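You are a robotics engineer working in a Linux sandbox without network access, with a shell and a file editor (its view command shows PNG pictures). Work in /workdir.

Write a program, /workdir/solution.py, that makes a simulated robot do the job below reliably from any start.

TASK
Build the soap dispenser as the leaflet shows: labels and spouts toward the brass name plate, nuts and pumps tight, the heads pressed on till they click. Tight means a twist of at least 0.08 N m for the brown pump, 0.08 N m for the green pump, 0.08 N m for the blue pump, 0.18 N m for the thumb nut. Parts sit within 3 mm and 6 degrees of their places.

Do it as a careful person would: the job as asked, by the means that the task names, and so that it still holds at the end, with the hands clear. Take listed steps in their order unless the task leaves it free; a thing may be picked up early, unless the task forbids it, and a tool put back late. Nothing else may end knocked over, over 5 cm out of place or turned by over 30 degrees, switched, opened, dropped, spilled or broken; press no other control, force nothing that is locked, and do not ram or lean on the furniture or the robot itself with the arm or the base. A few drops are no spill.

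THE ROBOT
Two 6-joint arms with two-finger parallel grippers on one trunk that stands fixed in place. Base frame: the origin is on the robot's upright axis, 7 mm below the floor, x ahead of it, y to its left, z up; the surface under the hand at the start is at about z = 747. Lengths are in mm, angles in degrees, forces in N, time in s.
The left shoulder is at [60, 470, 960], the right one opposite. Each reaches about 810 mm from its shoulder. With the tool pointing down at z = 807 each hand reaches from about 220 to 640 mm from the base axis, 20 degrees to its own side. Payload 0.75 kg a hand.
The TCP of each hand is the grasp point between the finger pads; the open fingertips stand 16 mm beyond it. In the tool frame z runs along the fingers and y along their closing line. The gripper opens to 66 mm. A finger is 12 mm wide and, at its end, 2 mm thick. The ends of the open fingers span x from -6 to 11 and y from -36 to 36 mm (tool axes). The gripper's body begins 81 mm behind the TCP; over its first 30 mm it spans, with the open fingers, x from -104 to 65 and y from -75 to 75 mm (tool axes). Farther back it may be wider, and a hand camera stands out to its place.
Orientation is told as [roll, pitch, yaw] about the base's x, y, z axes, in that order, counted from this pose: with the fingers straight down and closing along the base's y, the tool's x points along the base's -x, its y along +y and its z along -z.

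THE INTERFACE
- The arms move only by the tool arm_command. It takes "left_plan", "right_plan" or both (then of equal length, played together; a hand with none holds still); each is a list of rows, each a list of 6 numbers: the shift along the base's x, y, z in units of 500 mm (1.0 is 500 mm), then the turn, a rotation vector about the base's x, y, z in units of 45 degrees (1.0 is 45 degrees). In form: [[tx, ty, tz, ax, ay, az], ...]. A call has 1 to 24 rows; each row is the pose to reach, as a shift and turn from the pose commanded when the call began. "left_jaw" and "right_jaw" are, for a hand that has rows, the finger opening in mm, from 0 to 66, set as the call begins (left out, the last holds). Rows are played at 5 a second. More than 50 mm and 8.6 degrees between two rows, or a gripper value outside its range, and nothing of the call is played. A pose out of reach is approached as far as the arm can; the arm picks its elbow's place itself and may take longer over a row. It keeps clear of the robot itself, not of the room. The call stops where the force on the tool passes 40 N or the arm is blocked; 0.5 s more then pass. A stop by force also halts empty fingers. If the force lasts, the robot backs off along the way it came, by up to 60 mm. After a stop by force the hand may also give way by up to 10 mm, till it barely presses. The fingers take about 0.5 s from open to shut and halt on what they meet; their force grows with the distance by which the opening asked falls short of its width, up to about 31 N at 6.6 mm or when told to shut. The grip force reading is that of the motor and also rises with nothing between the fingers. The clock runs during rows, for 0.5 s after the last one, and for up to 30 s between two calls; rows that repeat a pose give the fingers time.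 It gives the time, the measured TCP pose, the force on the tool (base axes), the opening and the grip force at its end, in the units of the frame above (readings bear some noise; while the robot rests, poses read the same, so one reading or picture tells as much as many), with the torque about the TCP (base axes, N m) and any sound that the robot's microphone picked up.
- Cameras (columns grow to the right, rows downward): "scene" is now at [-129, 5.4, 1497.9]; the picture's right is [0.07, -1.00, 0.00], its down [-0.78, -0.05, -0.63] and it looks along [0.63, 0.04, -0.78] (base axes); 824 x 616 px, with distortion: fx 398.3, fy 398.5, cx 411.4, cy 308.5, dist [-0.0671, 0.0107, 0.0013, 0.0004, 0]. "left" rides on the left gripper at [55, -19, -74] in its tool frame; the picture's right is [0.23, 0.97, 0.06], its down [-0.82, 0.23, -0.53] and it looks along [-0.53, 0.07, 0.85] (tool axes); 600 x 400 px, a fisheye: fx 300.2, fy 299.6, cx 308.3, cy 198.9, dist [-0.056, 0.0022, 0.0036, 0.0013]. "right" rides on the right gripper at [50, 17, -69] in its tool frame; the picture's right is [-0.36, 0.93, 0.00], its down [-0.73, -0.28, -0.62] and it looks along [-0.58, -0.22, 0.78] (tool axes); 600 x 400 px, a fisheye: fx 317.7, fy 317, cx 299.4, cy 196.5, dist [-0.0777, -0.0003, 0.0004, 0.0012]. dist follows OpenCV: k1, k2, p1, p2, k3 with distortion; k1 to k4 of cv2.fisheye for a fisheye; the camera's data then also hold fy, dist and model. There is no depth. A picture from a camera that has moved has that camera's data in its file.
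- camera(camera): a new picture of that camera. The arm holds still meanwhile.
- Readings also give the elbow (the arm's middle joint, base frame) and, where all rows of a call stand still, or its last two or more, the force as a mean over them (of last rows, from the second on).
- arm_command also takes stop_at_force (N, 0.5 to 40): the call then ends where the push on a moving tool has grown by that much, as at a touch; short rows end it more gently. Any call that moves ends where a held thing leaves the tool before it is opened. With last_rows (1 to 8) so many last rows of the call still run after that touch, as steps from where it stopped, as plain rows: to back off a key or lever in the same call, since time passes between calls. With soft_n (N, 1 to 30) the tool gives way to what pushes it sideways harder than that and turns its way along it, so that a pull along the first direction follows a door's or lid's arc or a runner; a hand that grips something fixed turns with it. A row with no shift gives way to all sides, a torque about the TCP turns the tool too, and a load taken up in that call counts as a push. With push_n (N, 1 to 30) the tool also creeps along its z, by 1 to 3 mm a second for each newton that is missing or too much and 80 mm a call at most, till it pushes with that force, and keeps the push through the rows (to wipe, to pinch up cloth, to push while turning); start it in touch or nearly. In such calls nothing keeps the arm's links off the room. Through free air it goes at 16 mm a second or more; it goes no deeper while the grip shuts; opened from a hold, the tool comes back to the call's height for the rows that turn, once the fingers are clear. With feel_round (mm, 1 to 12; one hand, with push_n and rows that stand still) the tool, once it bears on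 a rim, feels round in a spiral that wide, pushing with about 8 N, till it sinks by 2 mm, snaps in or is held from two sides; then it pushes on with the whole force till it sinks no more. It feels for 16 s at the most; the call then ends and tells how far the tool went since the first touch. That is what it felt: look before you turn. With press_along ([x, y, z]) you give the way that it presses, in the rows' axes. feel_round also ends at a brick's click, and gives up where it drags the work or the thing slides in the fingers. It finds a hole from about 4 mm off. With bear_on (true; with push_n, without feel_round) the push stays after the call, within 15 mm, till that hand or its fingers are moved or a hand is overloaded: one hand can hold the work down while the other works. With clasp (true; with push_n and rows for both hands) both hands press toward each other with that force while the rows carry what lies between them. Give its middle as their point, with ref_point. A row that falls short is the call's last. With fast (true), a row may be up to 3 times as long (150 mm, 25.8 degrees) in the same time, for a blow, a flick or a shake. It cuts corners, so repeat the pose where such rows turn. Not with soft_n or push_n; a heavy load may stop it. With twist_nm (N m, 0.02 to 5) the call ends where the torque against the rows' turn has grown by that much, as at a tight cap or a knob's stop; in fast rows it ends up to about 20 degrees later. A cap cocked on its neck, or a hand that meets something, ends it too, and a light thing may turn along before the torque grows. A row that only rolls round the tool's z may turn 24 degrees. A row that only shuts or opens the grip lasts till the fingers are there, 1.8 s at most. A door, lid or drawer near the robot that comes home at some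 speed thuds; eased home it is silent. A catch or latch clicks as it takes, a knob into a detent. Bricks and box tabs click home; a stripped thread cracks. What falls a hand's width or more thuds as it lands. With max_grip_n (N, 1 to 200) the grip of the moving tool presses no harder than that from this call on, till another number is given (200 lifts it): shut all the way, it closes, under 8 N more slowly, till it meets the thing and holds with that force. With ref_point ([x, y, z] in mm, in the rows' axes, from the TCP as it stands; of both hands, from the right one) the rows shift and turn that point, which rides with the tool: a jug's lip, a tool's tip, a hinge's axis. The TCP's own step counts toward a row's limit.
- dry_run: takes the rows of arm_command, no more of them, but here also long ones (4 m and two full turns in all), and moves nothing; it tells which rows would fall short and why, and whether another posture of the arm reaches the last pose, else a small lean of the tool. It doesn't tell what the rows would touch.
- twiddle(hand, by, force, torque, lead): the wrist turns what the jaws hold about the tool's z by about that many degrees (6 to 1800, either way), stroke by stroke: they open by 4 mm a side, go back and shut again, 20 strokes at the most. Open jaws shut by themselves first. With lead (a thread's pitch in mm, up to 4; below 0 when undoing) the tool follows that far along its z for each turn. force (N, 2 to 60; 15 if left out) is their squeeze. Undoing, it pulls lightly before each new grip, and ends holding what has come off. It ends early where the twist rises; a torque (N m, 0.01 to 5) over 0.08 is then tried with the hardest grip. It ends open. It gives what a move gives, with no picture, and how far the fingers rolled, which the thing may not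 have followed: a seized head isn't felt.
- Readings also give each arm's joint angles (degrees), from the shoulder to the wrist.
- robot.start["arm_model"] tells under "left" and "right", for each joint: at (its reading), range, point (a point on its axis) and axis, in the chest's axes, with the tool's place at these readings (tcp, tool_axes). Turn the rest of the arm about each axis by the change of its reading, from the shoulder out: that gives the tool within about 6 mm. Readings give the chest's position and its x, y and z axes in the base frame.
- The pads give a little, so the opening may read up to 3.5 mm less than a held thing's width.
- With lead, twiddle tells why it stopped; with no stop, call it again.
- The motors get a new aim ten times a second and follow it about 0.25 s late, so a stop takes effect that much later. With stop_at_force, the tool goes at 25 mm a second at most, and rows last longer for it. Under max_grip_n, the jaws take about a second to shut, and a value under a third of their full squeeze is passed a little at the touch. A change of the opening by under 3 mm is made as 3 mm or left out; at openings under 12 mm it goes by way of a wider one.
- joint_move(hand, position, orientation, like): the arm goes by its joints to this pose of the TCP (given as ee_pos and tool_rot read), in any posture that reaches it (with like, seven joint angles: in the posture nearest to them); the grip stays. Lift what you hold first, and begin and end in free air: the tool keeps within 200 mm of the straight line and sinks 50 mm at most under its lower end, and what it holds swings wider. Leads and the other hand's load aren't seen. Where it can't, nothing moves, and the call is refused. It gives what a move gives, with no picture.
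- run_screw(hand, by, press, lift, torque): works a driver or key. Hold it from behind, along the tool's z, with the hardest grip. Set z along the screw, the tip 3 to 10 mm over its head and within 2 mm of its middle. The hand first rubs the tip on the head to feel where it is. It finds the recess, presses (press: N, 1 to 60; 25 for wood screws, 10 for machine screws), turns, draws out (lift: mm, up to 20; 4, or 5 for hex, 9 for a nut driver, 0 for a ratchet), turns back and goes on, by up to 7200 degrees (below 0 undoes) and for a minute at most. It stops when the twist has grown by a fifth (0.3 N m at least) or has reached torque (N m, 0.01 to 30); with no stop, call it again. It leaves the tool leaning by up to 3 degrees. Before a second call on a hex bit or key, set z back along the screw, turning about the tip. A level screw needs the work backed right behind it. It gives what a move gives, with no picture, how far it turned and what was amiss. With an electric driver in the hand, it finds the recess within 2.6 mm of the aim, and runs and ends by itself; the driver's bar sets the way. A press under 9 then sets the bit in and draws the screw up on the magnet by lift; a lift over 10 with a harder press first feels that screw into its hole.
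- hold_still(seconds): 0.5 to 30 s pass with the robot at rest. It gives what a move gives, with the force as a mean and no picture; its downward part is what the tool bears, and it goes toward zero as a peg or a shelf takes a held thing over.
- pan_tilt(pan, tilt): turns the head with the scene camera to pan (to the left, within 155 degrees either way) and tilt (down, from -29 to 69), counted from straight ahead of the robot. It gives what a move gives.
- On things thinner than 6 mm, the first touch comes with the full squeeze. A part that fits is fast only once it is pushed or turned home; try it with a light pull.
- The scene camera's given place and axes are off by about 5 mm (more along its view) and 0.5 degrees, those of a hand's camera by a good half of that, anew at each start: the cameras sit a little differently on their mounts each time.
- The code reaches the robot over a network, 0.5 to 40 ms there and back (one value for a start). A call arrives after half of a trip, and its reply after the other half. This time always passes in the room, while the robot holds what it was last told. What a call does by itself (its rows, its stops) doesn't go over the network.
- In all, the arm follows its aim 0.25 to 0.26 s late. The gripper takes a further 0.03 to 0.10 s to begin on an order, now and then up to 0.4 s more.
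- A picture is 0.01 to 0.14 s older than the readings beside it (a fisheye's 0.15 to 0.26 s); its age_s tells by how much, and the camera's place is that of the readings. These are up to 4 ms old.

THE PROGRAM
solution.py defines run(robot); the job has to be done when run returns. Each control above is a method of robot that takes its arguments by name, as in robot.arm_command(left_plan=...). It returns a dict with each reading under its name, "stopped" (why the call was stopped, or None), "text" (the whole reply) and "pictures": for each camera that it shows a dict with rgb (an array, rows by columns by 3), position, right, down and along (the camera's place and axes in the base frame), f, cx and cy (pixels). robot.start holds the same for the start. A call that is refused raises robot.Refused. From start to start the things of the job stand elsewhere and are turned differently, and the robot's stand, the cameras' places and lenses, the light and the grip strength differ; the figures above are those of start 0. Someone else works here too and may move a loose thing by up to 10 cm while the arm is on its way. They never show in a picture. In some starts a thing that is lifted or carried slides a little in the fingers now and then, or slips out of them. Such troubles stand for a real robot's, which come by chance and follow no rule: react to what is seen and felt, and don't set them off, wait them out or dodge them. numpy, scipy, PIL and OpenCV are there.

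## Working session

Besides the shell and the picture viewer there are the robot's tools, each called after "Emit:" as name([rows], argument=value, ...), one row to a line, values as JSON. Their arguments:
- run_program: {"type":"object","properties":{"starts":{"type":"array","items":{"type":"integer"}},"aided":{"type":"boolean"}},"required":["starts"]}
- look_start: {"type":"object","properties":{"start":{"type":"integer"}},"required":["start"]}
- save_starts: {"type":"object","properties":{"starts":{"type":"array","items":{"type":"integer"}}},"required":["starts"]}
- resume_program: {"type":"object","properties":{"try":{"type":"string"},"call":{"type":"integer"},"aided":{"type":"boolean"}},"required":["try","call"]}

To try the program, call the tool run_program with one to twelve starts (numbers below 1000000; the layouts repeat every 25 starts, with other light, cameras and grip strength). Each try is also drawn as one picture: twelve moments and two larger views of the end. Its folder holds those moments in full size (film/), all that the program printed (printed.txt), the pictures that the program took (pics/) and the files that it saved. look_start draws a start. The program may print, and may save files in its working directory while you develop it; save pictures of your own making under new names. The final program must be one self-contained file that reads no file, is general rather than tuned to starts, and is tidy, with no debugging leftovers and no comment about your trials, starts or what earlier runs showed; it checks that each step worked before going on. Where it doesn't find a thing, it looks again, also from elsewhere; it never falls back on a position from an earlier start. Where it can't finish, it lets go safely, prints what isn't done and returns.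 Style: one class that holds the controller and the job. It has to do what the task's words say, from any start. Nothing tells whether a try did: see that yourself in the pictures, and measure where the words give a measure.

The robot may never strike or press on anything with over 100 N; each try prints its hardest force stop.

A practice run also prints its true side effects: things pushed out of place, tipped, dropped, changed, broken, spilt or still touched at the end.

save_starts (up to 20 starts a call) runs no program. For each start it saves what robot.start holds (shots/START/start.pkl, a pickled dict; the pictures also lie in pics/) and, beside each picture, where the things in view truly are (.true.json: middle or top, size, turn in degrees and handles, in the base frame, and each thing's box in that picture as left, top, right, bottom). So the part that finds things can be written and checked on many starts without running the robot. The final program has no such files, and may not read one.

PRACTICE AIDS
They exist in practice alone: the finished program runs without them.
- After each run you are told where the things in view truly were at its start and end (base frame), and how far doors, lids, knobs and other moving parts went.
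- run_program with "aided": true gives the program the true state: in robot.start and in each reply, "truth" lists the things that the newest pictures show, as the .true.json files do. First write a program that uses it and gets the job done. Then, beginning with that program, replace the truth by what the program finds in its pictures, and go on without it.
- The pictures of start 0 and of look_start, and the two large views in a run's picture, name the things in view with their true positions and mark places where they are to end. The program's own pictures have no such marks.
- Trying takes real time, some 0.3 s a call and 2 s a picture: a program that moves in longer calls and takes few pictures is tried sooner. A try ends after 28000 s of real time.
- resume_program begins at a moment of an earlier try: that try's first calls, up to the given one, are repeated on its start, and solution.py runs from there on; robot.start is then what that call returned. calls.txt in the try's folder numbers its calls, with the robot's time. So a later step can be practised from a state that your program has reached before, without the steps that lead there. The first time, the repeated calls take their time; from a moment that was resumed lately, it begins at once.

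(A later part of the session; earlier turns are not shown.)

```bash
cd /workdir && cat src/70_handling.py
```

```text
    # Planning moves

    def footing(self, points):
        """The evidence that there is bare table under these points."""
        corner, size = self.cells[0, :2], self.cells[-1, :2] - self.cells[0, :2]
        row, column = np.moveaxis(np.clip(points[..., :2] - corner, 0, size) / CELL + 0.5, -1, 0)
        return self.bare.reshape(-1, int(size[1] / CELL) + 1)[row.astype(int), column.astype(int)]

    def effort(self, arm, tools):
        tilt = slant(-tools[..., :3, 2])
        return strain(self.solve(arm, tools)) + np.where(tilt > 76, np.inf, (tilt / 50) ** 2)

    def takings(self, arm, thing, grips, others):
        """Grips on a thing where the hand fits in, and their costs: the easiest and some more."""
        tools = self.pose(thing) @ np.array([grip.pose for grip in grips])
        costs = self.effort(arm, tools) + [grip.cost for grip in grips]
        jaws = np.array([grip.jaw for grip in grips]) * np.isfinite(costs)
        solids = np.r_[others, self.solids(thing)]
        for jaw in set(jaws) - {0}:
            room = self.room(arm, self.solve(arm, tools[jaws == jaw]), hand_balls(jaw), solids)
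            costs[jaws == jaw] += np.where(room < 0, np.inf, np.exp(-abs(room)))
        costs += self.random.uniform(0, 0.2 + self.mishaps, len(grips))
        usable = np.argsort(costs)[:np.isfinite(costs).sum()]
        usable = np.r_[usable[:40], self.random.permutation(usable[40:])[:40]]
        return [grips[index] for index in usable], costs[usable]

    def access(self, thing, others):
        """The cost of the easiest way to take a thing from among these solids."""
        best = np.inf
        for arm in self.arms:
            for grip, cost in zip(*self.takings(arm, thing, thing.grips, others)):
                way = cost + 1.5 < best and self.way(arm, thing, thing.pose, grip, others, 0)
                best = min(best, cost + way.risk) if way else best
        return best

    def way(self, arm, thing, pose, grip, others, rise):
        """The shifts that lead out from a grip on a thing at this pose, and their risk.

        With a rise, the thing is in the dispenser and the way leads that far straight up.
        """
        tool, balls = pose @ grip.pose, hand_balls(grip.jaw)
        solids = others if thing.hand else np.r_[others, placed(thing.shape.solids, pose)]
        if self.room(arm, self.solve(arm, tool[None]), balls, solids)[0] < 0:
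            return None
        flat = [unit(axis * (1, 1, 0)) for axis in (-tool[:3, 2], pose[:3, 2], -pose[:3, 2])]
        steps, ways = np.array([0, 0.12, 0.3, 0.5, 0.75, 1]), []
        for rank, out in enumerate([rise * Z] if rise else [70 * Z, -80 * tool[:3, 2]]
                                   + [size * axis for size in (70, 150) for axis in flat]):
            shifts = np.outer(steps, out)
            if rank > 1:
                shifts = shifts[[0, 1, 2, 3, 5, 5]] + np.outer((0, 12, 12, 12, 12, 60), Z)
            path = self.solve(arm, shift(shifts) @ tool)
            if headroom(path).min() < 0:
                continue
            room = self.room(arm, path, balls, solids[1:])
            if not rise:
                load = self.room(arm, path, hull(thing, invert(grip.pose)), others[1:])
                room = np.minimum(room, load + 6 * (steps < 0.2))
            if room.min() > 0 and room[-1] > 4:
                ways.append(Record(shifts=shifts, risk=rank / 5 + 3 * np.exp(-room / 3).max()))
                if room.min() > 4:
                    break
        return min(ways, key=lambda way: way.risk, default=None)

    def plan(self, thing, goals, grips, costs=0, rise=0, keep_off=()):
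        """The easiest move of a thing to one of the goals: an arm, a grip and both ways."""
        others, moves = self.obstacles(thing), []
        crowded = np.concatenate([others, *keep_off])
        for arm in [thing.hand] if thing.hand else self.arms:
            if thing.hand:
                usable = [altered(arm.grip, pose=invert(thing.pose))]
                taking, ways_in = 0, {0: Record(risk=0)}
            else:
                (usable, taking), ways_in = self.takings(arm, thing, grips, others), {}
            poses = np.reshape([grip.pose for grip in usable], (-1, 4, 4))
            totals = (taking + self.effort(arm, goals[:, None] @ poses)
                      + np.reshape(costs, (-1, 1)) + 0.2 * arm.parked)
            trials = np.zeros(len(goals))
            for row, column in zip(*np.unravel_index(np.argsort(totals, None), totals.shape)):
                total, grip = totals[row, column], usable[column]
                if trials.sum() > 200 or total + 0.3 >= min([move.cost for move in moves] + [np.inf]):
                    break
                if trials[row] > 3 + 400 / len(goals):
                    continue
                if column not in ways_in:
                    ways_in[column] = self.way(arm, thing, self.pose(thing), grip, others,
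                                               thing.mounted and thing.fitting.rise)
                way_in = ways_in[column]
                way_out = way_in and self.way(arm, thing, goals[row], grip, crowded, rise)
                trials[row] += 20 if way_out else bool(way_in)
                if way_out:
                    moves.append(Record(arm=arm, grip=grip, goal=goals[row], way_in=way_in,
                                        way_out=way_out, cost=total + way_in.risk + way_out.risk))
        return min(moves, key=lambda move: move.cost, default=None)

    def seats(self, thing):
        """The poses on the base where a part may go and no other one is."""
        taken = [other.seat[:3, 3] for other in self.parts if other.mounted and other is not thing]
        return np.concatenate([shift(place) @ thing.fitting.spins for place in thing.places
                               if all(length(spot - place) > 5 for spot in taken)])

    def free_spots(self, thing, rests, keep_off):
        """Resting poses on bare table, and how crowded each one is."""
        cells = self.cells[(self.bare > 0.3) & (self.cells[:, 0] < 620)
                           & (abs(self.cells[:, 1]) < 580)]
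        spots = (self.table.pose @ shift(self.random.choice(cells, 2500))
                 @ turn(Z, self.random.uniform(0, 360, 2500)) @ self.random.choice(rests, 2500))
        points = carry(spots, hull(thing, ROOM)[:, :3])
        fine = (self.footing(points).min(-1) > -0.3) & (points[..., 0].min(-1) > 225)
        solids = np.concatenate([self.obstacles(thing)[1:], *keep_off])
        room = clearance(solids, points[fine] * (1, 1, 0) + carry(self.table.pose, 6 * Z)).min(-1)
        room = np.minimum(room, clearance(solids, points[fine]).min(-1))
        return spots[fine][room > 20], 3 * np.exp(-room[room > 20] / 30)

    def plan_mount(self, thing):
        return self.plan(thing, self.site @ self.seats(thing),
                         [grip for grip in thing.grips if grip.final], rise=thing.fitting.rise)

    def onward(self, thing, poses, site):
        """Each arm's effort to mount a part from each of these poses, by its reach alone."""
        tools = np.array([grip.pose for grip in thing.grips if grip.final])
        seats, efforts = site @ self.seats(thing)[:, None] @ tools, []
        for arm in self.arms:
            mounting = np.maximum(*[self.effort(arm, shift(Z * height) @ seats)
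                                    for height in (0, thing.fitting.rise)]).min(0)
            best = np.argsort(mounting + self.random.uniform(0, 2, len(tools)))[:60]
            taking = self.effort(arm, poses[:, None] @ tools[best])
            efforts.append(np.min(taking + mounting[best], -1))
        return np.array(efforts)

    def plan_relay(self, thing, rests, waiting):
        """A move to a free spot away from the waiting things; if possible, one to mount from."""
        keep_off = self.reserved + [self.solids(other, 40) for other in waiting]
        spots, costs = self.free_spots(thing, rests, keep_off + [placed(STAND_PLACE, self.home)])
        costs += length(spots[:, :3, 3] - self.pose(thing)[:3, 3]) / 500
        costs += self.random.uniform(0, 0.5, len(costs))
        if not thing.fitting:
            return self.plan(thing, spots, thing.grips, costs, keep_off=keep_off)
        onward, moves = self.onward(thing, spots, self.site), []
        astray = 12 + length(spots[:, :2, 3] - (330, 0)) / 40
        for _ in range(8):
            move = self.plan(thing, spots, thing.grips, costs + np.minimum(onward.min(0), astray),
                             keep_off=keep_off)
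            if not move:
                break
            if self.plan_mount(altered(thing, pose=move.goal, hand=None, mounted=False)):
                return move
            moves.append(move)
            spacing = length(spots[:, :3, 3] - move.goal[:3, 3])
            costs += 2 * (spacing < 50)
            onward[onward[:, spacing < 1].min(1).argmin()] += 2
        return moves[self.random.integers(len(moves))] if moves else None

    # Picking up and putting down

    def confirm(self, arm, thing, planned):
        """Looks whether a thing still is where a move was planned for."""
        self.look(arm)
        if not thing.trust or max(departure(thing, self.pose(thing), planned)) > 15:
            raise RuntimeError(f"the {thing.name} isn't where it was")

    def shut(self, arm, thing):
        self.jaw(arm, 0)
        if abs(self.opening(arm) + 1 - arm.grip.width) > 4:
            thing.trust = thing.fit = 0
            raise RuntimeError(f"the grip missed the {thing.name}")

    def grasp(self, thing, move):
        """Closes a hand on a thing, and tells the thing's pose in it."""
        arm, grip, shifts, planned = move.arm, move.grip, move.way_in.shifts, self.pose(thing)
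        self.note("move", thing, arm, move.cost, move.goal[:3, 3], grip.width,
                  slant(-(planned @ grip.pose)[:3, 2]), shifts[-1])
        arm.grip = grip
        self.travel(arm, self.solve(arm, shift(shifts[-1]) @ planned @ grip.pose), grip.jaw)
        self.confirm(arm, thing, planned)
        path = self.solve(arm, shift(shifts) @ self.pose(thing) @ grip.pose)
        if self.room(arm, path, self.balls(arm), self.obstacles(thing)[1:]).min() < -4:
            raise RuntimeError(f"something has come in the way to the {thing.name}")
        if length(shifts[-1] * (1, 1, 0)) > 60:
            self.swing(arm, through([arm.joints, path[-2]]))
        self.settle(arm, shift(shifts[2]) @ self.pose(thing) @ grip.pose, 2)
        self.confirm(arm, thing, planned)
        self.settle(arm, self.pose(thing) @ grip.pose, 1.0, 8)
        held = invert(self.tool(arm)) @ self.pose(thing)
        self.shut(arm, thing)
        self.note("gripped", thing, self.opening(arm), gap(held, invert(grip.pose)))
        return shift(-Y * carry(held @ grip.pose, 11 * Z)) @ held

    def pick(self, thing, move):
        arm, held = move.arm, self.grasp(thing, move)
        self.assume(thing, held, (0.8, 0.3, 0.8, 0.7, 1, 0.7), hand=arm)
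        arm.load, arm.sighted, start = thing, None, self.tool(arm)
        for offset in move.way_in.shifts[[1, -2, -1]]:
            self.glide(arm, shift(offset) @ start, 12)
        self.look(arm)

    def holding(self, arm, pose):
        """The tool pose that brings the arm's load to this pose."""
        return pose @ invert(arm.load.pose)

    def release(self, arm, pose, sigma, under):
        thing, arm.load = arm.load, None
        thing.upset = 0
        self.assume(thing, pose, sigma, under=under)
        self.let_go(arm)

    def let_go(self, arm):
        self.jaw(arm, arm.grip.jaw)
        self.retreat(arm)
        self.look(arm)

    def relay(self, thing, move):
        """Carries a thing to another place on the table."""
        arm, shifts = move.arm, move.way_out.shifts
        if not thing.hand:
            self.pick(thing, move)
        self.travel(arm, self.solve(arm, self.holding(arm, shift(shifts[-1]) @ move.goal)))
        self.look(arm)
        self.settle(arm, self.holding(arm, shift(shifts[1]) @ move.goal), 2)
        self.play(arm, self.line(arm, self.holding(arm, shift(-Z) @ move.goal), 3))
        thing.trust = 0
        self.release(arm, move.goal, (3, 3, 0.3, 0.2, 0.2, 5), self.table)

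    def set_aside(self, thing, *waiting):
        """Moves a thing to a free spot. A neighbour that keeps the hand off it goes first.

        What can't be set down in its usual stance is laid on its side, or let go a bit higher.
        """
        for attempt in range(7):
            rests = thing.rests[:1 + (attempt > 2)]
            if thing.hand:
                rests = shift(2.5 * attempt * Z) @ rests
            else:
                self.find(thing)
            blocker = not thing.hand and len(waiting) < 2 and self.blocker(thing, waiting)
            if blocker:
                self.set_aside(blocker, thing, *waiting)
            elif move := self.plan_relay(thing, rests, waiting):
                self.displaced |= thing is self.stand
                return self.relay(thing, move)
        raise RuntimeError(f"the {thing.name} can't be moved")

    def loose_parts(self):
        return [part for part in self.parts if not (part.mounted or part.hand or part is self.bar)]

    def distance(self, thing, solids):
        return clearance(solids, hull(thing, self.pose(thing))[:, :3]).min()

    def blocker(self, thing, waiting):
        """The neighbour that keeps the hands off a thing, if there is one."""
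        others = sorted(without(self.loose_parts() + [self.stand], (thing, *waiting)),
                        key=lambda other: self.distance(thing, self.solids(other)))[:5]
        cost = min(self.access(thing, self.obstacles(thing)), 15)
        for gone in [[other] for other in others] + [others[:count] for count in range(2, 6)]:
            if cost > 3.5 and gone and self.access(thing, self.obstacles(thing, *gone)) < cost - 2.5:
                return gone[-1]
        return None

    def restore_stand(self):
        """Puts the pump stand back if it had to give way."""
        for _ in range(3):
            if not self.displaced:
                return
            self.find(self.stand)
            move = self.plan(self.stand, self.home[None], self.stand.grips)
            if move:
                self.relay(self.stand, move)
            self.displaced = length(gap(self.stand.pose, self.home)) > 20
        raise RuntimeError("the pump stand isn't back in its place")
```

```bash
cd /workdir && cat src/80_job.py
```

```text
    # Bringing the base within reach. The hands have to come straight down on it.

    def stretch(self, poses):
        """The longest span from shoulder to wrist that the work takes, for each pose of the base."""
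        wrists = carry(poses, np.r_[grid(POCKETS, [0], [230]), grid(POSTS, [0], [190])] + Z * HAND)
        return np.min([length(wrists - arm.root.pose[:3, 3]) for arm in self.arms], 0).max(-1)

    def dragged(self, handle, step):
        """The poses that the base trails through when a point on its long axis is pulled."""
        track = [self.base.pose @ shift(X * handle)]
        for _ in range(6):
            swerve = np.cross(track[-1][:3, 0] * handle, step) / (handle ** 2 + GYRATION ** 2)
            track.append(nudge(track[-1], np.r_[step, np.degrees(swerve)] / 6))
        return track @ shift(-X * handle)

    def in_way(self, thing, track):
        gaps = clearance(FINISHED, carry(invert(track), hull(thing, thing.pose)[:, :3])).min(-1)
        return gaps.min() < min(16, gaps[0] - 3)

    def hindrance(self, thing, solids):
        """The cost of taking a thing past these solids and the room's own."""
        return self.access(thing, np.r_[self.obstacles(*self.things[1:]), solids])

    def stuck(self):
        """The parts that can't be cleared away while the base stands where it does."""
        return [self.bar] + [part for part in self.loose_parts()
                             if self.hindrance(part, self.solids(self.base, 3)) > 9]

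    def choose_drag(self):
        """The easiest drag of the base to where it leaves room for everything else."""
        drags = grid(range(-300, 301, 15), range(-300, 301, 15), [0], (0, *POSTS))
        fixed, stuck = self.obstacles(self.base, *self.loose_parts())[1:], self.stuck()
        outline, best = hull(self.base, ROOM)[:, :3], Record(cost=np.inf)
        wanted = [thing for thing in stuck if self.hindrance(thing, self.deck) < 15]
        for *step, handle in drags[np.argsort(length(drags[:, :3]))]:
            track = self.dragged(handle, step)
            stretch, points = self.stretch(track[-1]), carry(track, outline)
            cost = any(step) + length(step) / 100 + max(stretch - 575, 0) / 12
            if cost >= best.cost or stretch > (588 if any(step) else 594):
                continue
            room, overhang = clearance(fixed, points).min(-1), np.mean(self.footing(points) < -0.3, -1)
            if (room.min() < min(14, room[0] - 3) or overhang[-1] > max(overhang[0], 0.25)
                    or any(self.in_way(thing, track) for thing in stuck + [self.stand])):
                continue
            cost += any(step) * (3 * np.exp(-room[-1] / 20) + 6 * overhang[-1])
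            cost += sum(self.in_way(part, track) for part in self.loose_parts())
            if cost < best.cost:
                cost += sum(min(self.onward(part, part.pose[None], track[-1]).min(), 8) * weight
                            for part, weight in zip(self.parts, (0.08, 0.08, 0.08, 0.5)))
            if cost < best.cost and all(self.hindrance(thing, placed(FINISHED, track[-1], 3)) < 15
                                        for thing in wanted):
                best = Record(handle=handle, step=np.array(step), track=track, cost=cost)
        if best.cost == np.inf:
            raise RuntimeError("there is no place within reach for the base")
        return best

    def clear_way(self, track):
        """Moves the parts that the base would run into, or that it or the stand would wall in."""
        walls = np.r_[placed(FINISHED, self.site, 3), placed(self.stand.shape.solids, self.home, 3)]
        self.reserved = [placed(FINISHED, pose) for pose in track] + [placed(FINISHED, self.site, 15)]
        for part in without(self.loose_parts(), self.stuck()):
            if self.in_way(part, track) or self.hindrance(part, walls) > 5:
                self.set_aside(part)
        self.restore_stand()

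    def slide(self, drag):
        """Drags the base, which is too heavy to lift, a stretch toward its site."""
        base, step = self.base, drag.step / np.ceil(length(drag.step) / 100)
        goal = self.dragged(drag.handle, step)[-1]
        grips = [grip for grip in base.grips if abs(grip.pose[0, 3] - drag.handle) < 55]
        move = self.plan(base, goal[None], grips)
        if not move:
            blocker = self.blocker(altered(base, grips=grips), ())
            if not blocker:
                raise RuntimeError("no hand gets at the base")
            return self.set_aside(blocker, base)
        arm, aim = move.arm, goal @ invert(self.grasp(base, move))
        start = self.tool(arm)
        for force in range(5, 22, 4):
            if gap(aim, self.tool(arm))[:3] @ unit(step) > 4:
                self.play(arm, self.line(arm, aim, 5) + give(arm.joints, force * unit(step)))
        self.push(arm, arm.joints, 0)
        base.pose = self.dragged(drag.handle, gap(self.tool(arm), start)[:3] * (1, 1, 0))[-1]
        self.loosen(base, (4, 4, 0, 0, 0, 3))
        base.trust = 0
        arm.haven = self.tool(arm)[:3, 3] + move.way_out.shifts[-1]
        self.let_go(arm)

    def place_base(self):
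        for _ in range(10):
            self.read_mark(self.base)
            drag = self.choose_drag()
            self.site = drag.track[-1]
            self.note("site", drag.handle, drag.step, drag.cost, self.stretch(self.base.pose))
            self.clear_way(drag.track)
            if not drag.step.any():
                return
            self.slide(drag)
        raise RuntimeError("the base doesn't come within reach")

    # Mounting a part

    def target(self, thing, height=0):
        """The pose this high over a part's seat, in line with the part that carries it."""
        seat = thing.seat.copy()
        if thing.support:
            level = seat[2, 3] - thing.support.seat[2, 3]
            seat[:2, 3] = carry(thing.support.pose, Z * level)[:2]
        return self.base.pose @ shift(Z * height) @ seat

    def miss(self, thing, tip=ROOM):
        return gap(self.pose(thing) @ tip, self.target(thing) @ tip)

    def fetch(self, thing):
        """Brings a part over its seat, by way of other spots if no single grip can do that."""
        for _ in range(5):
            self.read_mark(self.base)
            (self.read_mark if thing.kind == "bottle" else self.find)(thing)
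            self.site = self.base.pose
            move = self.plan(thing, self.site @ self.seats(thing),
                             [grip for grip in thing.grips if grip.final], rise=thing.fitting.rise)
            if move:
                arm, thing.seat = move.arm, invert(self.site) @ move.goal
                self.pick(thing, move)
                over = self.holding(arm, self.target(thing, thing.fitting.rise))
                self.check_hold(arm)
                self.travel(arm, self.solve(arm, over))
                self.confirm(arm, self.base, self.site)
                return arm
            self.set_aside(thing)
        raise RuntimeError(f"no grip brings the {thing.name} to its place")

    def check_hold(self, arm):
        thing = arm.load
        stray = gap(invert(thing.pose) @ shift(11 * Z), arm.grip.pose @ shift(11 * Z))
        if length(stray * (1, 1, 0.6, 0.5, 0.5, 0.2)) > thing.fitting.slip or not thing.trust:
            self.note("stray", stray)
            raise RuntimeError(f"the {thing.name} has slid in the fingers")

    def line_up(self, arm, gate, offset):
        """Brings the load down to a gate in shrinking steps, looking after each one."""
        def goal(height):
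            return self.holding(arm, shift(offset) @ self.target(thing, gate.entry + height))
        thing = arm.load
        if self.miss(thing)[2] > gate.entry + 20:
            self.settle(arm, goal(20), 3, 10)
        for _ in range(9):
            self.look(arm)
            self.check_hold(arm)
            *sideways, height = self.miss(thing, gate.tip)[:3] - offset - Z * gate.entry
            self.note("line", np.r_[sideways, height], self.miss(thing)[3:])
            if height < -3 or (height < 5.5 and length(sideways) < gate.tolerance):
                return
            if height < 4:
                self.trim(arm, goal(height), thing.pose @ gate.tip)
            else:
                self.glide(arm, goal(max(0.55 * height, 2.5)), 3)

    def lower(self, arm, height, offset=0 * Z):
        goal = self.holding(arm, shift(offset) @ self.target(arm.load, height))
        return self.play(arm, self.line(arm, goal, 2))

    def sink(self, arm, gate, offset):
        """Lowers the load into a gate, and tells whether it went in.

        A head is pressed as hard as the grip allows. A nut's thread may seize it with a jerk.
        """
        thing = arm.load
        stopped = self.lower(arm, gate.entry - gate.depth, offset)
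        if thing.kind == "head" and self.press(arm, thing, 24) or thing.kind == "nut" and stopped:
            return True
        self.look(arm)
        miss = self.miss(thing, gate.tip)
        self.note("sunk", miss, self.reading[f"{arm.name}_force"])
        if gate.depth < 5 and length(miss[:2]) < 1.6:
            return miss[2] < gate.entry + 2
        return miss[2] < gate.entry - 3 and length(miss[:2]) < 3 + 2 * gate.tolerance

    def press(self, arm, thing, limit):
        """Pushes a head down ever harder, and tells whether it clicked."""
        clicks, joints = self.clicks, arm.joints
        for force in range(12, limit + 1, 4):
            self.push(arm, joints, force)
            self.note("push", force, self.reading[f"{arm.name}_force"], self.tool(arm)[:3, 3])
            if self.clicks > clicks:
                thing.fast = True
                break
        self.push(arm, arm.joints, 0)
        return thing.fast

    def draw_back(self, arm, gate):
        """Lifts the load out of a gate, and tells whether it came. A caught nut or head doesn't."""
        before = self.tool(arm)
        self.play(arm, self.line(arm, shift(8 * Z) @ before, 3))
        self.note("pulled", gap(self.tool(arm), before), self.reading[f"{arm.name}_force"])
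        if gate.depth < 5 and gap(self.tool(arm), before)[2] < 3:
            self.push(arm, arm.joints, 0)
            return False
        self.glide(arm, self.holding(arm, self.target(arm.load, gate.entry + 15)), 4)
        return True

    def mount(self, thing):
        arm = self.fetch(thing)
        for gate in thing.fitting.gates:
            for attempt in range(6):
                offset = self.random.normal(0, 0.8 * (attempt > 1), 3) * (1, 1, 0)
                self.line_up(arm, gate, offset)
                if self.sink(arm, gate, offset) or not self.draw_back(arm, gate):
                    break
            else:
                raise RuntimeError(f"the {thing.name} won't go in")
        if gate.depth > 5:
            self.lower(arm, thing.fitting.rest)
        self.leave(arm)

    def leave(self, arm):
        """Lets go of a part in its place."""
        rest = invert(self.base.pose) @ self.target(arm.load, arm.load.fitting.rest)
        self.loosen(self.base, JOLT)
        self.release(arm, rest, (1, 1, 1, 0.5, 0.5, 5), self.base)

    # Fastening a part

    def over(self, arm, thing, level):
        """The tool pose, at its present roll, with the pads on a part's axis at this level."""
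        axis = self.target(thing) @ shift(Z * (level + 11))
        axis[:2, 3] = carry(self.pose(thing), 8 * Z)[:2]
        return axis @ turn(Z, heading((invert(axis) @ self.tool(arm))[:3, 1]) - 90) @ DOWN

    def come_over(self, thing, jaw):
        """Brings the handier arm upright over a mounted part."""
        tool = self.target(thing, 75) @ DOWN
        postures = [np.r_[self.solve(arm, tool)[:5], 0] for arm in self.arms]
        choice = np.argmin(strain(np.array(postures)) + [arm.parked / 2 for arm in self.arms])
        arm, joints = self.arms[choice], postures[choice]
        arm.grip, joints[5] = thing.grips[0], arm.joints[5]
        self.travel(arm, joints, jaw)
        self.confirm(arm, thing, self.pose(thing))
        return arm

    def twist(self, arm):
        return -np.dot(self.reading[f"{arm.name}_wrist_torque"], self.read_tool(arm.name)[:3, 2])

    def torque_up(self, arm, torque):
        """Turns on in small steps, and tells whether the twist has passed the torque."""
        twists = []
        for _ in range(12):
            self.roll(arm, arm.joints[5] + arm.lag[5] + 1.5, 2)
            twists.append(self.twist(arm))
            if len(twists) > 1 and np.mean(twists[-2:]) > torque + 0.11:
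                break
        self.note("twists", (1000 * np.array(twists)).astype(int), arm.joints[5])
        return np.mean(twists[-2:]) > torque + 0.06

    def tighten(self, thing):
        """Screws a nut or pump down stroke by stroke, till it is tight."""
        fitting, arm = thing.fitting, self.come_over(thing, thing.grips[0].jaw)
        height = np.clip(self.miss(thing)[2], 0, fitting.rest)
        self.settle(arm, self.over(arm, thing, height + 28), 2)
        for _ in range(int(1.5 * fitting.rest / fitting.pitch) + 3):
            self.roll(arm, -STROKE)
            self.confirm(arm, thing, self.pose(thing))
            height = np.clip(self.miss(thing)[2], 0, fitting.rest)
            self.settle(arm, self.over(arm, thing, height + 8.5), 1, 4)
            self.shut(arm, thing)
            self.push(arm, arm.joints, 4)
            start = arm.joints[5]
            stopped = self.roll(arm, STROKE, 14, fitting.pitch, twist_nm=0.1)
            self.note("stroke", height, arm.joints[5], stopped, self.miss(thing), self.opening(arm))
            sunk = min(height, fitting.pitch * (arm.joints[5] - start) / 360)
            thing.pose = shift(-Z * sunk) @ thing.pose
            self.loosen(thing, (0.3, 0.3, 0.6 * fitting.pitch, 0, 0, 0))
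            self.loosen(self.base, JOLT)
            if thing.support:
                self.loosen(thing.support, (0.4, 0.4, 0, 0, 0, 2))
            thing.fast = stopped and self.torque_up(arm, fitting.torque)
            if thing.fast:
                return self.let_go(arm)
            self.jaw(arm, arm.grip.jaw)
        raise RuntimeError(f"the {thing.name} doesn't come tight")

    def press_home(self, thing):
        """Presses a stiff head on with the shut fingertips."""
        arm = self.come_over(thing, 30)
        for level in (55, 45):
            self.settle(arm, self.over(arm, thing, level) @ shift(-3.6 * X), 1, 5)
            self.look(arm)
        self.jaw(arm, 6)
        self.play(arm, self.line(arm, self.over(arm, thing, 30) @ shift(-3.6 * X), 2))
        clicked = self.press(arm, thing, 40)
        self.loosen(thing, (0.5, 0.5, 8, 1, 1, 2))
        self.retreat(arm)
        self.let_go(arm)
        if not clicked:
            raise RuntimeError(f"the {thing.name} didn't click")

    def straighten(self, thing):
        """Turns a head on its stem till the spout points toward the name plate."""
        arm = self.come_over(thing, thing.grips[0].jaw)
        askew = heading((invert(self.pose(thing)) @ self.tool(arm))[:3, 1])
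        self.roll(arm, (arm.joints[5] + askew + 90) % 180 - 90)
        for level in (45, 30):
            self.settle(arm, self.over(arm, thing, level), 2)
            self.confirm(arm, thing, self.pose(thing))
        self.settle(arm, self.over(arm, thing, 9), 1, 4)
        self.shut(arm, thing)
        start = arm.joints[5]
        self.roll(arm, np.clip(start + self.miss(thing)[5], -STROKE, STROKE), 5)
        thing.pose = thing.pose @ turn(Z, start - arm.joints[5])
        self.loosen(thing, self.freedom(thing))
        self.let_go(arm)

    def present(self, thing):
        """Whether a mounted part is still there. One that didn't show is looked at anew."""
        fits = [thing.fit]
        while len(fits) < 5 and thing.fit <= GOOD_FIT:
            self.examine(thing)
            fits.append(thing.fit)
        thing.trust = max(thing.trust, *fits) if max(fits) > POOR_FIT + 0.1 else 0
        return thing.trust > 0

    def seated(self, thing):
        distance, angle = departure(thing, self.pose(thing), self.target(thing, 1))
        self.note("seated", thing, self.miss(thing), int(100 * thing.fit), int(100 * thing.trust))
        return distance < 3 + thing.fast and angle < 6

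    def install(self, thing):
        if self.stretch(self.base.pose) > 599:
            self.place_base()
        if thing.mounted and not self.present(thing):
            self.lose(thing)
        if not thing.mounted or (thing.kind in ("bottle", "bar") and not self.seated(thing)):
            self.mount(thing)
        if thing.fitting.pitch and not thing.fast:
            self.tighten(thing)
        elif thing.kind == "head" and not thing.fast:
            self.press_home(thing)
        for _ in range(3):
            if thing.kind == "head" and self.present(thing) and abs(self.miss(thing)[5]) > 3:
                self.straighten(thing)
        thing.done = self.present(thing) and self.seated(thing)
        if not thing.done:
            self.loosen(thing, 2 * self.freedom(thing))
            self.examine(thing)
            thing.done = self.present(thing) and self.seated(thing)
        if not thing.done and not (thing.fast and thing.trust):
            raise RuntimeError(f"the {thing.name} doesn't sit in its place")

    # The job

    def lose(self, thing):
        """Takes a thing to have fallen, and to lie somewhere below where it was."""
        place = shift(self.pose(thing)[:3, 3] * (1, 1, 0))
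        self.assume(thing, self.table.pose @ place @ thing.rests[0], (30, 30, 1, 1, 1, 15),
                    under=self.table)
        thing.trust, thing.upset, thing.fast = 0, 1, False
        thing.votes[:] = 0

    def engaged(self, thing):
        """Whether a part in the hand is down on its seat, where a thread may have caught it."""
        miss = self.miss(thing)
        return thing.fitting and length(miss[:2]) < 4 and miss[2] < thing.fitting.rest + 3

    def recover(self):
        """Gets the hands free and clear after a mishap."""
        for arm in self.arms:
            if arm.grip and (arm.load or not arm.parked):
                thing = arm.load
                self.push(arm, arm.joints, 0)
                if thing and self.opening(arm) < 4.5:
                    self.lose(thing)
                    arm.load = None
                elif thing and self.engaged(thing):
                    self.leave(arm)
                if not arm.load:
                    self.jaw(arm, arm.grip.jaw)
                self.retreat(arm)
                self.look(arm)
                if arm.load:
                    self.set_aside(arm.load)

    def attempt(self, step, *arguments):
        """Does a step, starting it afresh after a mishap, and tells whether it worked."""
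        for self.mishaps in range(9):
            try:
                if self.mishaps:
                    self.recover()
                step(*arguments)
                return True
            except (RuntimeError, LookupError, ValueError, self.robot.Refused) as trouble:
                print(f"Trouble: {trouble}")
                self.note("trouble")
        return False

    def build(self):
        if (self.home is not None or self.attempt(self.survey)) and (
                any(part.mounted for part in self.parts) or self.attempt(self.place_base)):
            for part in self.parts:
                if part.done:
                    continue
                self.note("begin", part)
                if not self.attempt(self.install, part):
                    break
        for step in (self.recover, self.restore_stand, self.overview):
            self.attempt(step)
        missing = [part.name for part in self.parts if not part.done]
        print("Not done: " + ", ".join(missing) if missing else "The dispenser is built.")


def run(robot):
    Dispenser(robot).build()
```

```bash
cd /workdir && cat src/50_state.py src/55_seeing.py
```

```text
COLOURS = dict(brown=BROWN, green=GREEN, blue=BLUE)
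SLACK = np.array([0.8, 0.8, 0.8, 0.15, 0.15, 0.15])
JOLT = np.array([0.5, 0.5, 0, 0, 0, 0.2])
CELL, STROKE, GYRATION = 15, 158, 81
SURE, GOOD_FIT, POOR_FIT = 0.6, 0.5, 0.3


class Dispenser:
    """The controller and the job."""

    def __init__(self, robot):
        self.robot, self.reading = robot, robot.start
        self.random = np.random.default_rng(0)
        self.covariance, self.frames, self.things = np.zeros((0, 0)), [], []
        self.table = self.add_frame(shift(Z * 741), (0, 0, 10, 0, 0, 0))
        self.scene = self.add_frame(ROOM, (5, 5, 8, 0.5, 0.5, 0.5), tint=None)
        self.arms = [self.add_arm(name) for name in ("left", "right")]
        top = self.arms[0].shoulder[2, 3] - 127
        self.deck = block((-400, -620, 500), (178, 620, top), BLACK).solids
        self.fixtures = np.concatenate([self.deck] + [
            placed(rod(0, -130, 20, 95, BLACK).solids, arm.shoulder) for arm in self.arms])
        self.cells = grid(range(185, 800, CELL), range(-690, 640, CELL), [0])
        self.unseen, self.bare = np.ones(len(self.cells)), np.zeros(len(self.cells))
        self.ceiling, self.reserved, self.clicks, self.mishaps = 210, [], 0, 0
        self.site, self.home, self.displaced = None, None, False
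        self.leaflet = self.add_thing("leaflet", make_leaflet(), PALE)
        self.base = self.add_thing("base", make_base(), SLATE)
        self.stand = self.add_thing("pump stand", make_stand(), WOOD)
        self.bar = self.add_thing("lock bar", make_bar(), PALE, [(0, 0, 107.5)])
        self.bottles, self.pumps, self.heads = (
            [self.add_thing(f"{colour} {kind}", make(paint), paint, [(x, 0, level)])
             for (colour, paint), x in zip(COLOURS.items(), POCKETS)]
            for kind, make, level in (("bottle", make_bottle, 12), ("pump", make_pump, 120),
                                      ("head", make_head, 146)))
        self.nuts = [self.add_thing(f"{name} nut", make_nut(), BRASS, grid(POSTS, [0], [113.5]))
                     for name in ("first", "second")]
        self.parts = self.bottles + [self.bar] + self.nuts + self.pumps + self.heads
        for bottle, pump, head in zip(self.bottles, self.pumps, self.heads):
            pump.support, head.support = bottle, pump

    # What is known, and how well

    def add_slot(self, sigma):
        slot = len(self.covariance) + np.arange(6)
        self.covariance = np.pad(self.covariance, (0, 6))
        self.covariance[slot, slot] = np.square(sigma)
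        return slot

    def add_frame(self, pose, sigma, **more):
        self.frames.append(Record(pose=pose, slot=self.add_slot(sigma), **more))
        return self.frames[-1]

    def add_arm(self, name):
        shoulder = shift(np.add(self.reading["chest position"],
                                self.reading["arm_model"][name]["point"][1]))
        view = make_view(self.reading["pictures"][name])
        mount = invert(self.read_tool(name)) @ view.pose
        arm = Record(name=name, shoulder=shoulder, lag=np.zeros(6), load=None, parked=False,
                     grip=None, haven=None, view=view, stiction=np.ones(6), bias=np.zeros(6),
                     slot=self.add_slot((1, 0.7, 0.8, 2.5, 2.5, 2.5)),
                     root=self.add_frame(shoulder, (5, 5, 2.5, 0.3, 0.3, 0)),
                     slack=self.add_frame(ROOM, SLACK),
                     camera=self.add_frame(mount, (2.5, 2.5, 3, 0.35, 0.35, 0.35), tint=None))
        arm.joints = inverse(invert(shoulder) @ self.read_tool(name))
        arm.fingers = self.add_frame(ROOM, np.zeros(6), name=name, kind="fingers", paint=BLACK,
                                     hand=arm, mounted=False)
        return arm

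    def add_thing(self, name, body, paint, places=()):
        kind = name.split()[-1]
        twins = TWINS.get(kind, ROOM[None])
        self.things.append(self.add_frame(
            ROOM, np.zeros(6), name=name, kind=kind, shape=body, paint=paint, places=places,
            rests=grounded(body, RESTS.get(kind, ROOM[None])), twins=twins,
            votes=np.zeros(len(twins)), round=kind in ("nut", "pump"), grips=GRIPS.get(kind),
            fitting=FITTINGS.get(kind), support=None, seat=shift(-100 * Z), found=False, upset=0, hand=None,
            mounted=False, fast=False, done=False, fit=0, trust=0))
        return self.things[-1]

    def read_tool(self, name):
        pose = shift(self.reading[f"{name}_ee_pos"])
        angles = self.reading[f"{name}_tool_rot"]
        pose[:3, :3] = Rotation.from_euler("xyz", angles, degrees=True).as_matrix()
        return pose @ DOWN

    def opening(self, arm):
        return self.reading[f"{arm.name}_opening"]

    def tool(self, arm):
        """Where the tool truly is."""
        return arm.root.pose @ forward(arm.joints + arm.bias)[2] @ arm.slack.pose

    def parent(self, thing):
        """The frame that holds a thing's pose: a tool, the base or the room."""
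        return self.tool(thing.hand) if thing.hand else self.base.pose if thing.mounted else ROOM

    def pose(self, thing):
        return self.parent(thing) @ thing.pose

    def solids(self, thing, grow=0.0):
        return placed(thing.shape.solids, self.pose(thing), grow)

    def known(self):
        return [thing for thing in self.things if thing.found]

    def loosen(self, frame, sigma):
        """Adds doubt about a frame: along each of its axes, or along each of some steps."""
        steps = sigma if np.ndim(sigma) == 2 else np.diag(sigma)
        self.covariance[np.ix_(frame.slot, frame.slot)] += steps.T @ steps

    def freedom(self, thing):
        """The steps that a thing may well have made unseen, within what holds it."""
        if thing.hand:
            spin = np.r_[0, 0, 0, thing.pose[:3, 2]] * 10 * (thing.kind == "head")
            return np.r_[np.diag([4, 0, 4, 0, 6, 0]), [spin]] * (thing.kind != "fingers")
        if thing.mounted:
            return np.diag([0.5, 0.5, 1, 0, 0, 8 if thing.kind == "head" else 2 * (not thing.round)])
        tipped = 3 * bool(thing.upset)
        return np.diag([2.5, 2.5, tipped, tipped, tipped, 3])

    def assume(self, thing, pose, sigma, hand=None, under=None):
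        """Starts the estimate of a thing afresh: in a hand, on the table or on the base."""
        thing.pose, thing.hand, thing.found, thing.mounted = pose, hand, True, under is self.base
        link = np.eye(len(self.covariance))
        link[thing.slot] = 0
        if under is self.table:
            link[np.ix_(thing.slot, under.slot)] = leverage(ROOM, under.pose, pose[:3, 3])
        self.covariance = link @ self.covariance @ link.T
        self.loosen(thing, sigma)

    def correct(self, step):
        for frame in self.frames:
            frame.pose = nudge(frame.pose, step[frame.slot])
        for arm in self.arms:
            arm.bias = arm.bias + step[arm.slot]

    def call(self, control, **arguments):
        """Runs a control. An arm's small unmodelled errors change as it travels."""
        self.reading = getattr(self.robot, control)(**arguments)
        self.clicks += any(word in str(self.reading.get("heard")) for word in ("snap", "click"))
        for arm in self.arms:
            joints = inverse(invert(arm.shoulder) @ self.read_tool(arm.name))
            kept = np.exp(-length(joints - arm.joints) / 60 - 0.03)
            arm.joints, slot = joints, arm.slack.slot
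            arm.slack.pose = nudge(ROOM, gap(arm.slack.pose, ROOM) * kept)
            self.covariance[slot] *= kept
            self.covariance[:, slot] *= kept
            self.loosen(arm.slack, SLACK * np.sqrt(1 - kept ** 2))
        return self.reading

    # Seeing

    def snap(self, arm):
        """A new picture from an arm's camera, or from the scene camera if there is no arm."""
        name = arm.name if arm else "scene"
        view = make_view(self.robot.camera(camera=name)["pictures"][name])
        view.arm, view.given = arm, view.pose
        self.aim(view)
        self.screen(view)
        camera = arm.camera if arm else self.scene
        spots = grid(range(230, 720, 14), range(-520, 520, 14), [self.table.pose[2, 3]])
        spots = spots[inside(view, project(view, spots))]
        spots = spots[~hidden(self.screens(view), view.pose[:3, 3], spots)]
        if len(spots) > 40 or camera.tint is None:
            tint = tints(sample(view.image, project(view, spots)))
            camera.tint = np.median(tint[tint[:, 2] >= np.percentile(tint[:, 2], 40)], 0)
        appraise(view, camera.tint)
        return view

    def aim(self, view):
        arm = view.arm
        view.pose = self.tool(arm) @ arm.camera.pose if arm else view.given @ self.scene.pose

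    def screen(self, view):
        for arm in self.arms:
            arm.fingers.shape = join(*[moved(body, shift(Y * side * self.opening(arm) / 2))
                                       for side, body in FINGERS.items()])
        view.solids = {thing.name: self.solids(thing, 0.7)
                       for thing in self.known() + [arm.fingers for arm in self.arms]}
        view.solids["deck"] = self.deck

    def screens(self, view, thing=None):
        return np.concatenate([solids for name, solids in view.solids.items()
                               if not thing or name != thing.name])

    def sensitivity(self, view, thing):
        """The step of a thing against the camera, for each error in the estimate."""
        matrix, arm, pivot = np.zeros((6, len(self.covariance))), view.arm, self.pose(thing)[:3, 3]
        matrix[:, thing.slot] = leverage(self.parent(thing), thing.pose, pivot)
        if thing.mounted:
            matrix[:, self.base.slot] = leverage(ROOM, self.base.pose, pivot)
        if not arm:
            matrix[:, self.scene.slot] = -leverage(view.given, self.scene.pose, pivot)
            return matrix
        tool = self.tool(arm)
        matrix[:, arm.camera.slot] = -leverage(tool, arm.camera.pose, pivot)
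        if not thing.hand:
            joints = arm.joints + arm.bias
            lever = leverage(arm.root.pose, forward(joints)[2], pivot)
            matrix[:, arm.slot] = -lever @ jacobian(joints)
            matrix[:, arm.root.slot] = -leverage(ROOM, arm.root.pose, pivot)
            matrix[:, arm.slack.slot] = -leverage(tool, arm.slack.pose, pivot)
        return matrix

    def look(self, arm=None):
        """Takes a picture, follows the known things in it and seeks those that are missing."""
        view = self.snap(arm)
        if arm and not arm.load and self.opening(arm) > 15:
            self.follow(view, arm.fingers)
        sizes = {}
        for thing in self.known():
            thing.fit = 0
            if thing.hand in (None, arm):
                part = visible(view, thing.shape, self.pose(thing), self.screens(view, thing))
                sizes[thing.name] = extent(view, part, self.pose(thing))
        for thing in sorted(self.known(), key=lambda thing: -sizes.get(thing.name, 0)):
            if sizes.get(thing.name, 0) > 8:
                self.judge(view, thing, self.follow(view, thing))
        for thing in self.things:
            for leaning in range(max(thing.upset, 1)):
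                if not thing.hand and not thing.mounted and thing.trust < SURE:
                    self.seek(view, thing, leaning)
        cells = carry(self.table.pose, self.cells)
        quality = sight(view, self.screens(view), cells, Z)
        self.unseen *= 1 - 0.9 * quality
        self.bare += quality * sample(view.paints[TABLE], project(view, cells))
        self.note("look", view)
        return view

    def follow(self, view, thing):
        """Fits a thing near where it is expected. A good fit goes into the estimate."""
        pose, screens = self.pose(thing), self.screens(view, thing)
        matrix, held = self.sensitivity(view, thing), bool(view.arm) and thing is view.arm.load
        doubt = matrix @ self.covariance @ matrix.T + 0.4 ** 2 * np.eye(6)
        sighting = fit_edges(view, thing.shape, pose, pose, doubt, screens)
        scale = view.focal[0] / length(pose[:3, 3] - view.pose[:3, 3])
        blur = np.sqrt(np.trace(doubt[:3, :3]))
        if len(sighting.part.edges) and (sighting.fit < 0.65 or blur * scale > 6):
            play = matrix[:, thing.slot] @ self.freedom(thing).T
            doubt += play @ play.T + 0.7 ** 2 * np.eye(6)
            jitter, part = np.linalg.cholesky(doubt).T, thinned(sighting.part, 120)
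            seeds = nudge(pose, self.random.normal(0, 1.2, (400, 6)) @ jitter)
            best = climb(lambda poses: likeness(view, part, thing.paint, poses), seeds,
                         jitter / 2, self.random)
            other = fit_edges(view, thing.shape, best, pose, doubt, screens)
            if other.fit > sighting.fit + (0.025 if held else 0.05):
                sighting = other
        sighting.fit *= sighting.share > 0.2 or length(gap(sighting.pose, pose)) < 4
        sighting.fit **= 0.55 if held else 1  # a load is out of focus and in the shade
        if sighting.fit > GOOD_FIT:
            if not held or self.changed(view, sighting):
                self.absorb(view, thing, sighting)
        elif (blur > 11 or scale < 0.5 or grazing(view, pose[:3, 3])
              or colouring(view, sighting.part, pose, BLACK) > -0.5):
            sighting.share = 0
        return sighting

    def changed(self, view, sighting):
        """Whether a hand's load shows in a new place. The same sight twice tells nothing more."""
        arm, edges = view.arm, sighting.part.edges
        if arm.sighted is not None:
            _, pixels, normals, weights = trace(view, edges, sighting.pose)
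            offsets = np.sum((pixels - trace(view, edges, view.pose @ arm.sighted)[1]) * normals, -1)
            if np.average(offsets ** 2, weights=weights) < 1.9 ** 2:
                return False
            self.note("slid", arm.load, np.average(offsets ** 2, weights=weights) ** 0.5)
            self.loosen(arm.load, self.freedom(arm.load) / 2)
        arm.sighted = invert(view.pose) @ sighting.pose
        return True

    def absorb(self, view, thing, sighting):
        """The filter's update. A thing that is far from where it should be has been moved,
        if it can move that way; otherwise the sighting counts less."""
        weights, force = edge_pull(view, sighting.part.edges, sighting.pose, 1)
        relative, offset = invert(view.pose) @ sighting.pose, np.zeros(len(self.covariance))
        for stage in range(6):
            matrix = self.sensitivity(view, thing)
            miss = gap(view.pose @ relative, self.pose(thing)) + matrix @ offset
            doubt = matrix @ self.covariance @ matrix.T
            damping = np.linalg.inv(np.eye(6) + weights @ doubt)
            pull = damping @ (force + weights @ miss)
            surprise = pull @ doubt @ pull / 20
            if surprise > 1 and stage == 0:
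                self.note("jump", thing, sighting.pose, pull @ doubt @ pull, *miss)
                own = np.linalg.solve(matrix[:, thing.slot], miss[:, None])
                ways = self.freedom(thing) / np.maximum(length(self.freedom(thing)), 1)[:, None]
                self.loosen(thing, (0.5 + 2 * abs(unit(ways) @ own)) * ways)
            elif surprise > 1 and stage < 3 and thing.paint != BLACK:
                self.note("odd", thing, int(20 * surprise))
                weights, force = weights / (2 * surprise), force / (2 * surprise)
            else:
                step = self.covariance @ matrix.T @ pull
                self.correct(step - offset)
                self.aim(view)
                offset = step
        link = matrix @ self.covariance
        self.covariance -= link.T @ (damping @ weights + weights @ damping.T) / 2 @ link
        self.screen(view)

    def judge(self, view, thing, sighting):
        """Notes how well a thing suits the picture, and which way its mark faces."""
        thing.fit = sighting.fit
        if sighting.fit <= GOOD_FIT and sighting.share > 0.6:
            thing.trust *= 0 if sighting.fit < POOR_FIT else 0.8 if thing.trust < SURE else 1
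        if sighting.fit > GOOD_FIT:
            thing.trust = max(thing.trust, sighting.worth)
            thing.votes += [marking(view, thing.shape, thing.paint, self.pose(thing) @ twin,
                                    self.screens(view, thing)) for twin in thing.twins]
            best = thing.votes.argmax()
            thing.pose, thing.votes = thing.pose @ thing.twins[best], np.roll(thing.votes, -best)

    def stances(self, thing, leaning):
        """Poses in which to look for a thing: its usual one, or any after an upset."""
        rests = thing.rests if thing.upset else thing.rests[:1]
        if leaning:
            rests = turn(self.random.normal(0, 22, (300, 3))) @ self.random.choice(rests, 300)
            rests = shift(110 * Z * self.random.random((300, 1)) ** 6) @ grounded(thing.shape, rests)
        elif thing is self.bar:
            rests = shift(np.outer((14, 0)[:1 + thing.upset], Z))
        return self.table.pose @ rests

    def seek(self, view, thing, leaning):
        """Searches the picture for a thing, flat on the table or leaning on something."""
        others = [other for other in without(self.known(), [thing]) if other.trust]
        blanked = blank(view, [(other.shape, self.pose(other), other.paint) for other in others
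                               if other.paint in (thing.paint, *PAINTS[thing.paint][2])])
        screens = np.concatenate([self.deck] + [view.solids[other.name] for other in others])
        taken = np.concatenate([self.deck] + [self.solids(other, -1) for other in others
                                              if other.trust > SURE])
        middle = thing.shape.skin[thing.shape.skin[:, 7] == thing.paint, :3].mean(0)
        size = length(thing.shape.skin[:, :3] - middle).mean()
        jitter = np.diag(np.repeat([2 + size / 10, min(500 / size, 30)], 3)
                         * (1, 1, leaning, leaning / 2, leaning / 2, 1))
        doubt = np.diag((5, 5, 6, 6, 6, 5) if thing.upset else (5, 5, 3, 1, 1, 5)) ** 2
        coarse, best = moved(thinned(thing.shape, 130), shift(-middle)), None
        yaws = (-120, -60) if thing is self.leaflet else (0, 360)
        seeds = guesses(blanked, thing, self.stances(thing, leaning), yaws, screens,
                        self.random) @ shift(middle)
        for _ in range(6 if thing.upset else 3):
            if len(seeds) < 20 or (best and best.fit > 0.7 + 0.1 * thing.upset):
                break
            pose = climb(lambda poses: likeness(blanked, coarse, thing.paint, poses)
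                         * in_area(thing, poses[..., :3, 3]), seeds, jitter, self.random)
            seeds = seeds[(length(seeds[:, :3, 3] - pose[:3, 3]) > 20 + size)
                          | (seeds[:, :3, 2] @ pose[:3, 2] < (0.7 if thing.upset else -1))]
            overlap = np.mean(clearance(taken, carry(pose, coarse.skin[:, :3])) < 0)
            pose = pose @ shift(-middle)
            sighting = fit_edges(blanked, thing.shape, pose, pose, doubt, self.screens(view, thing))
            sighting.worth *= 1 - 0.1 * leaning - 0.05 * (pose[2, 2] < thing.rests[0, 2, 2] - 0.5)
            self.note("seek", thing, pose, sighting.fit, sighting.share, sighting.worth, overlap,
                      slant(pose[:3, 2]) / 100)
            if (sighting.fit * min(0.5 + sighting.share, 1) > GOOD_FIT + 0.05 * leaning
                    and sighting.share > 0.4 and overlap < 0.1
                    and sighting.worth > (best.worth if best else 0)):
                best, start = sighting, pose
        if best and best.worth > thing.trust + 0.04:
            tipped = 8 if leaning else 2 if thing.upset else 0.25
            self.assume(thing, start, (30, 30, tipped, tipped, tipped, 15), under=self.table)
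            thing.votes[:] = 0
            self.absorb(view, thing, best)
            self.judge(view, thing, best)

    def note(self, *what):
        pass
```

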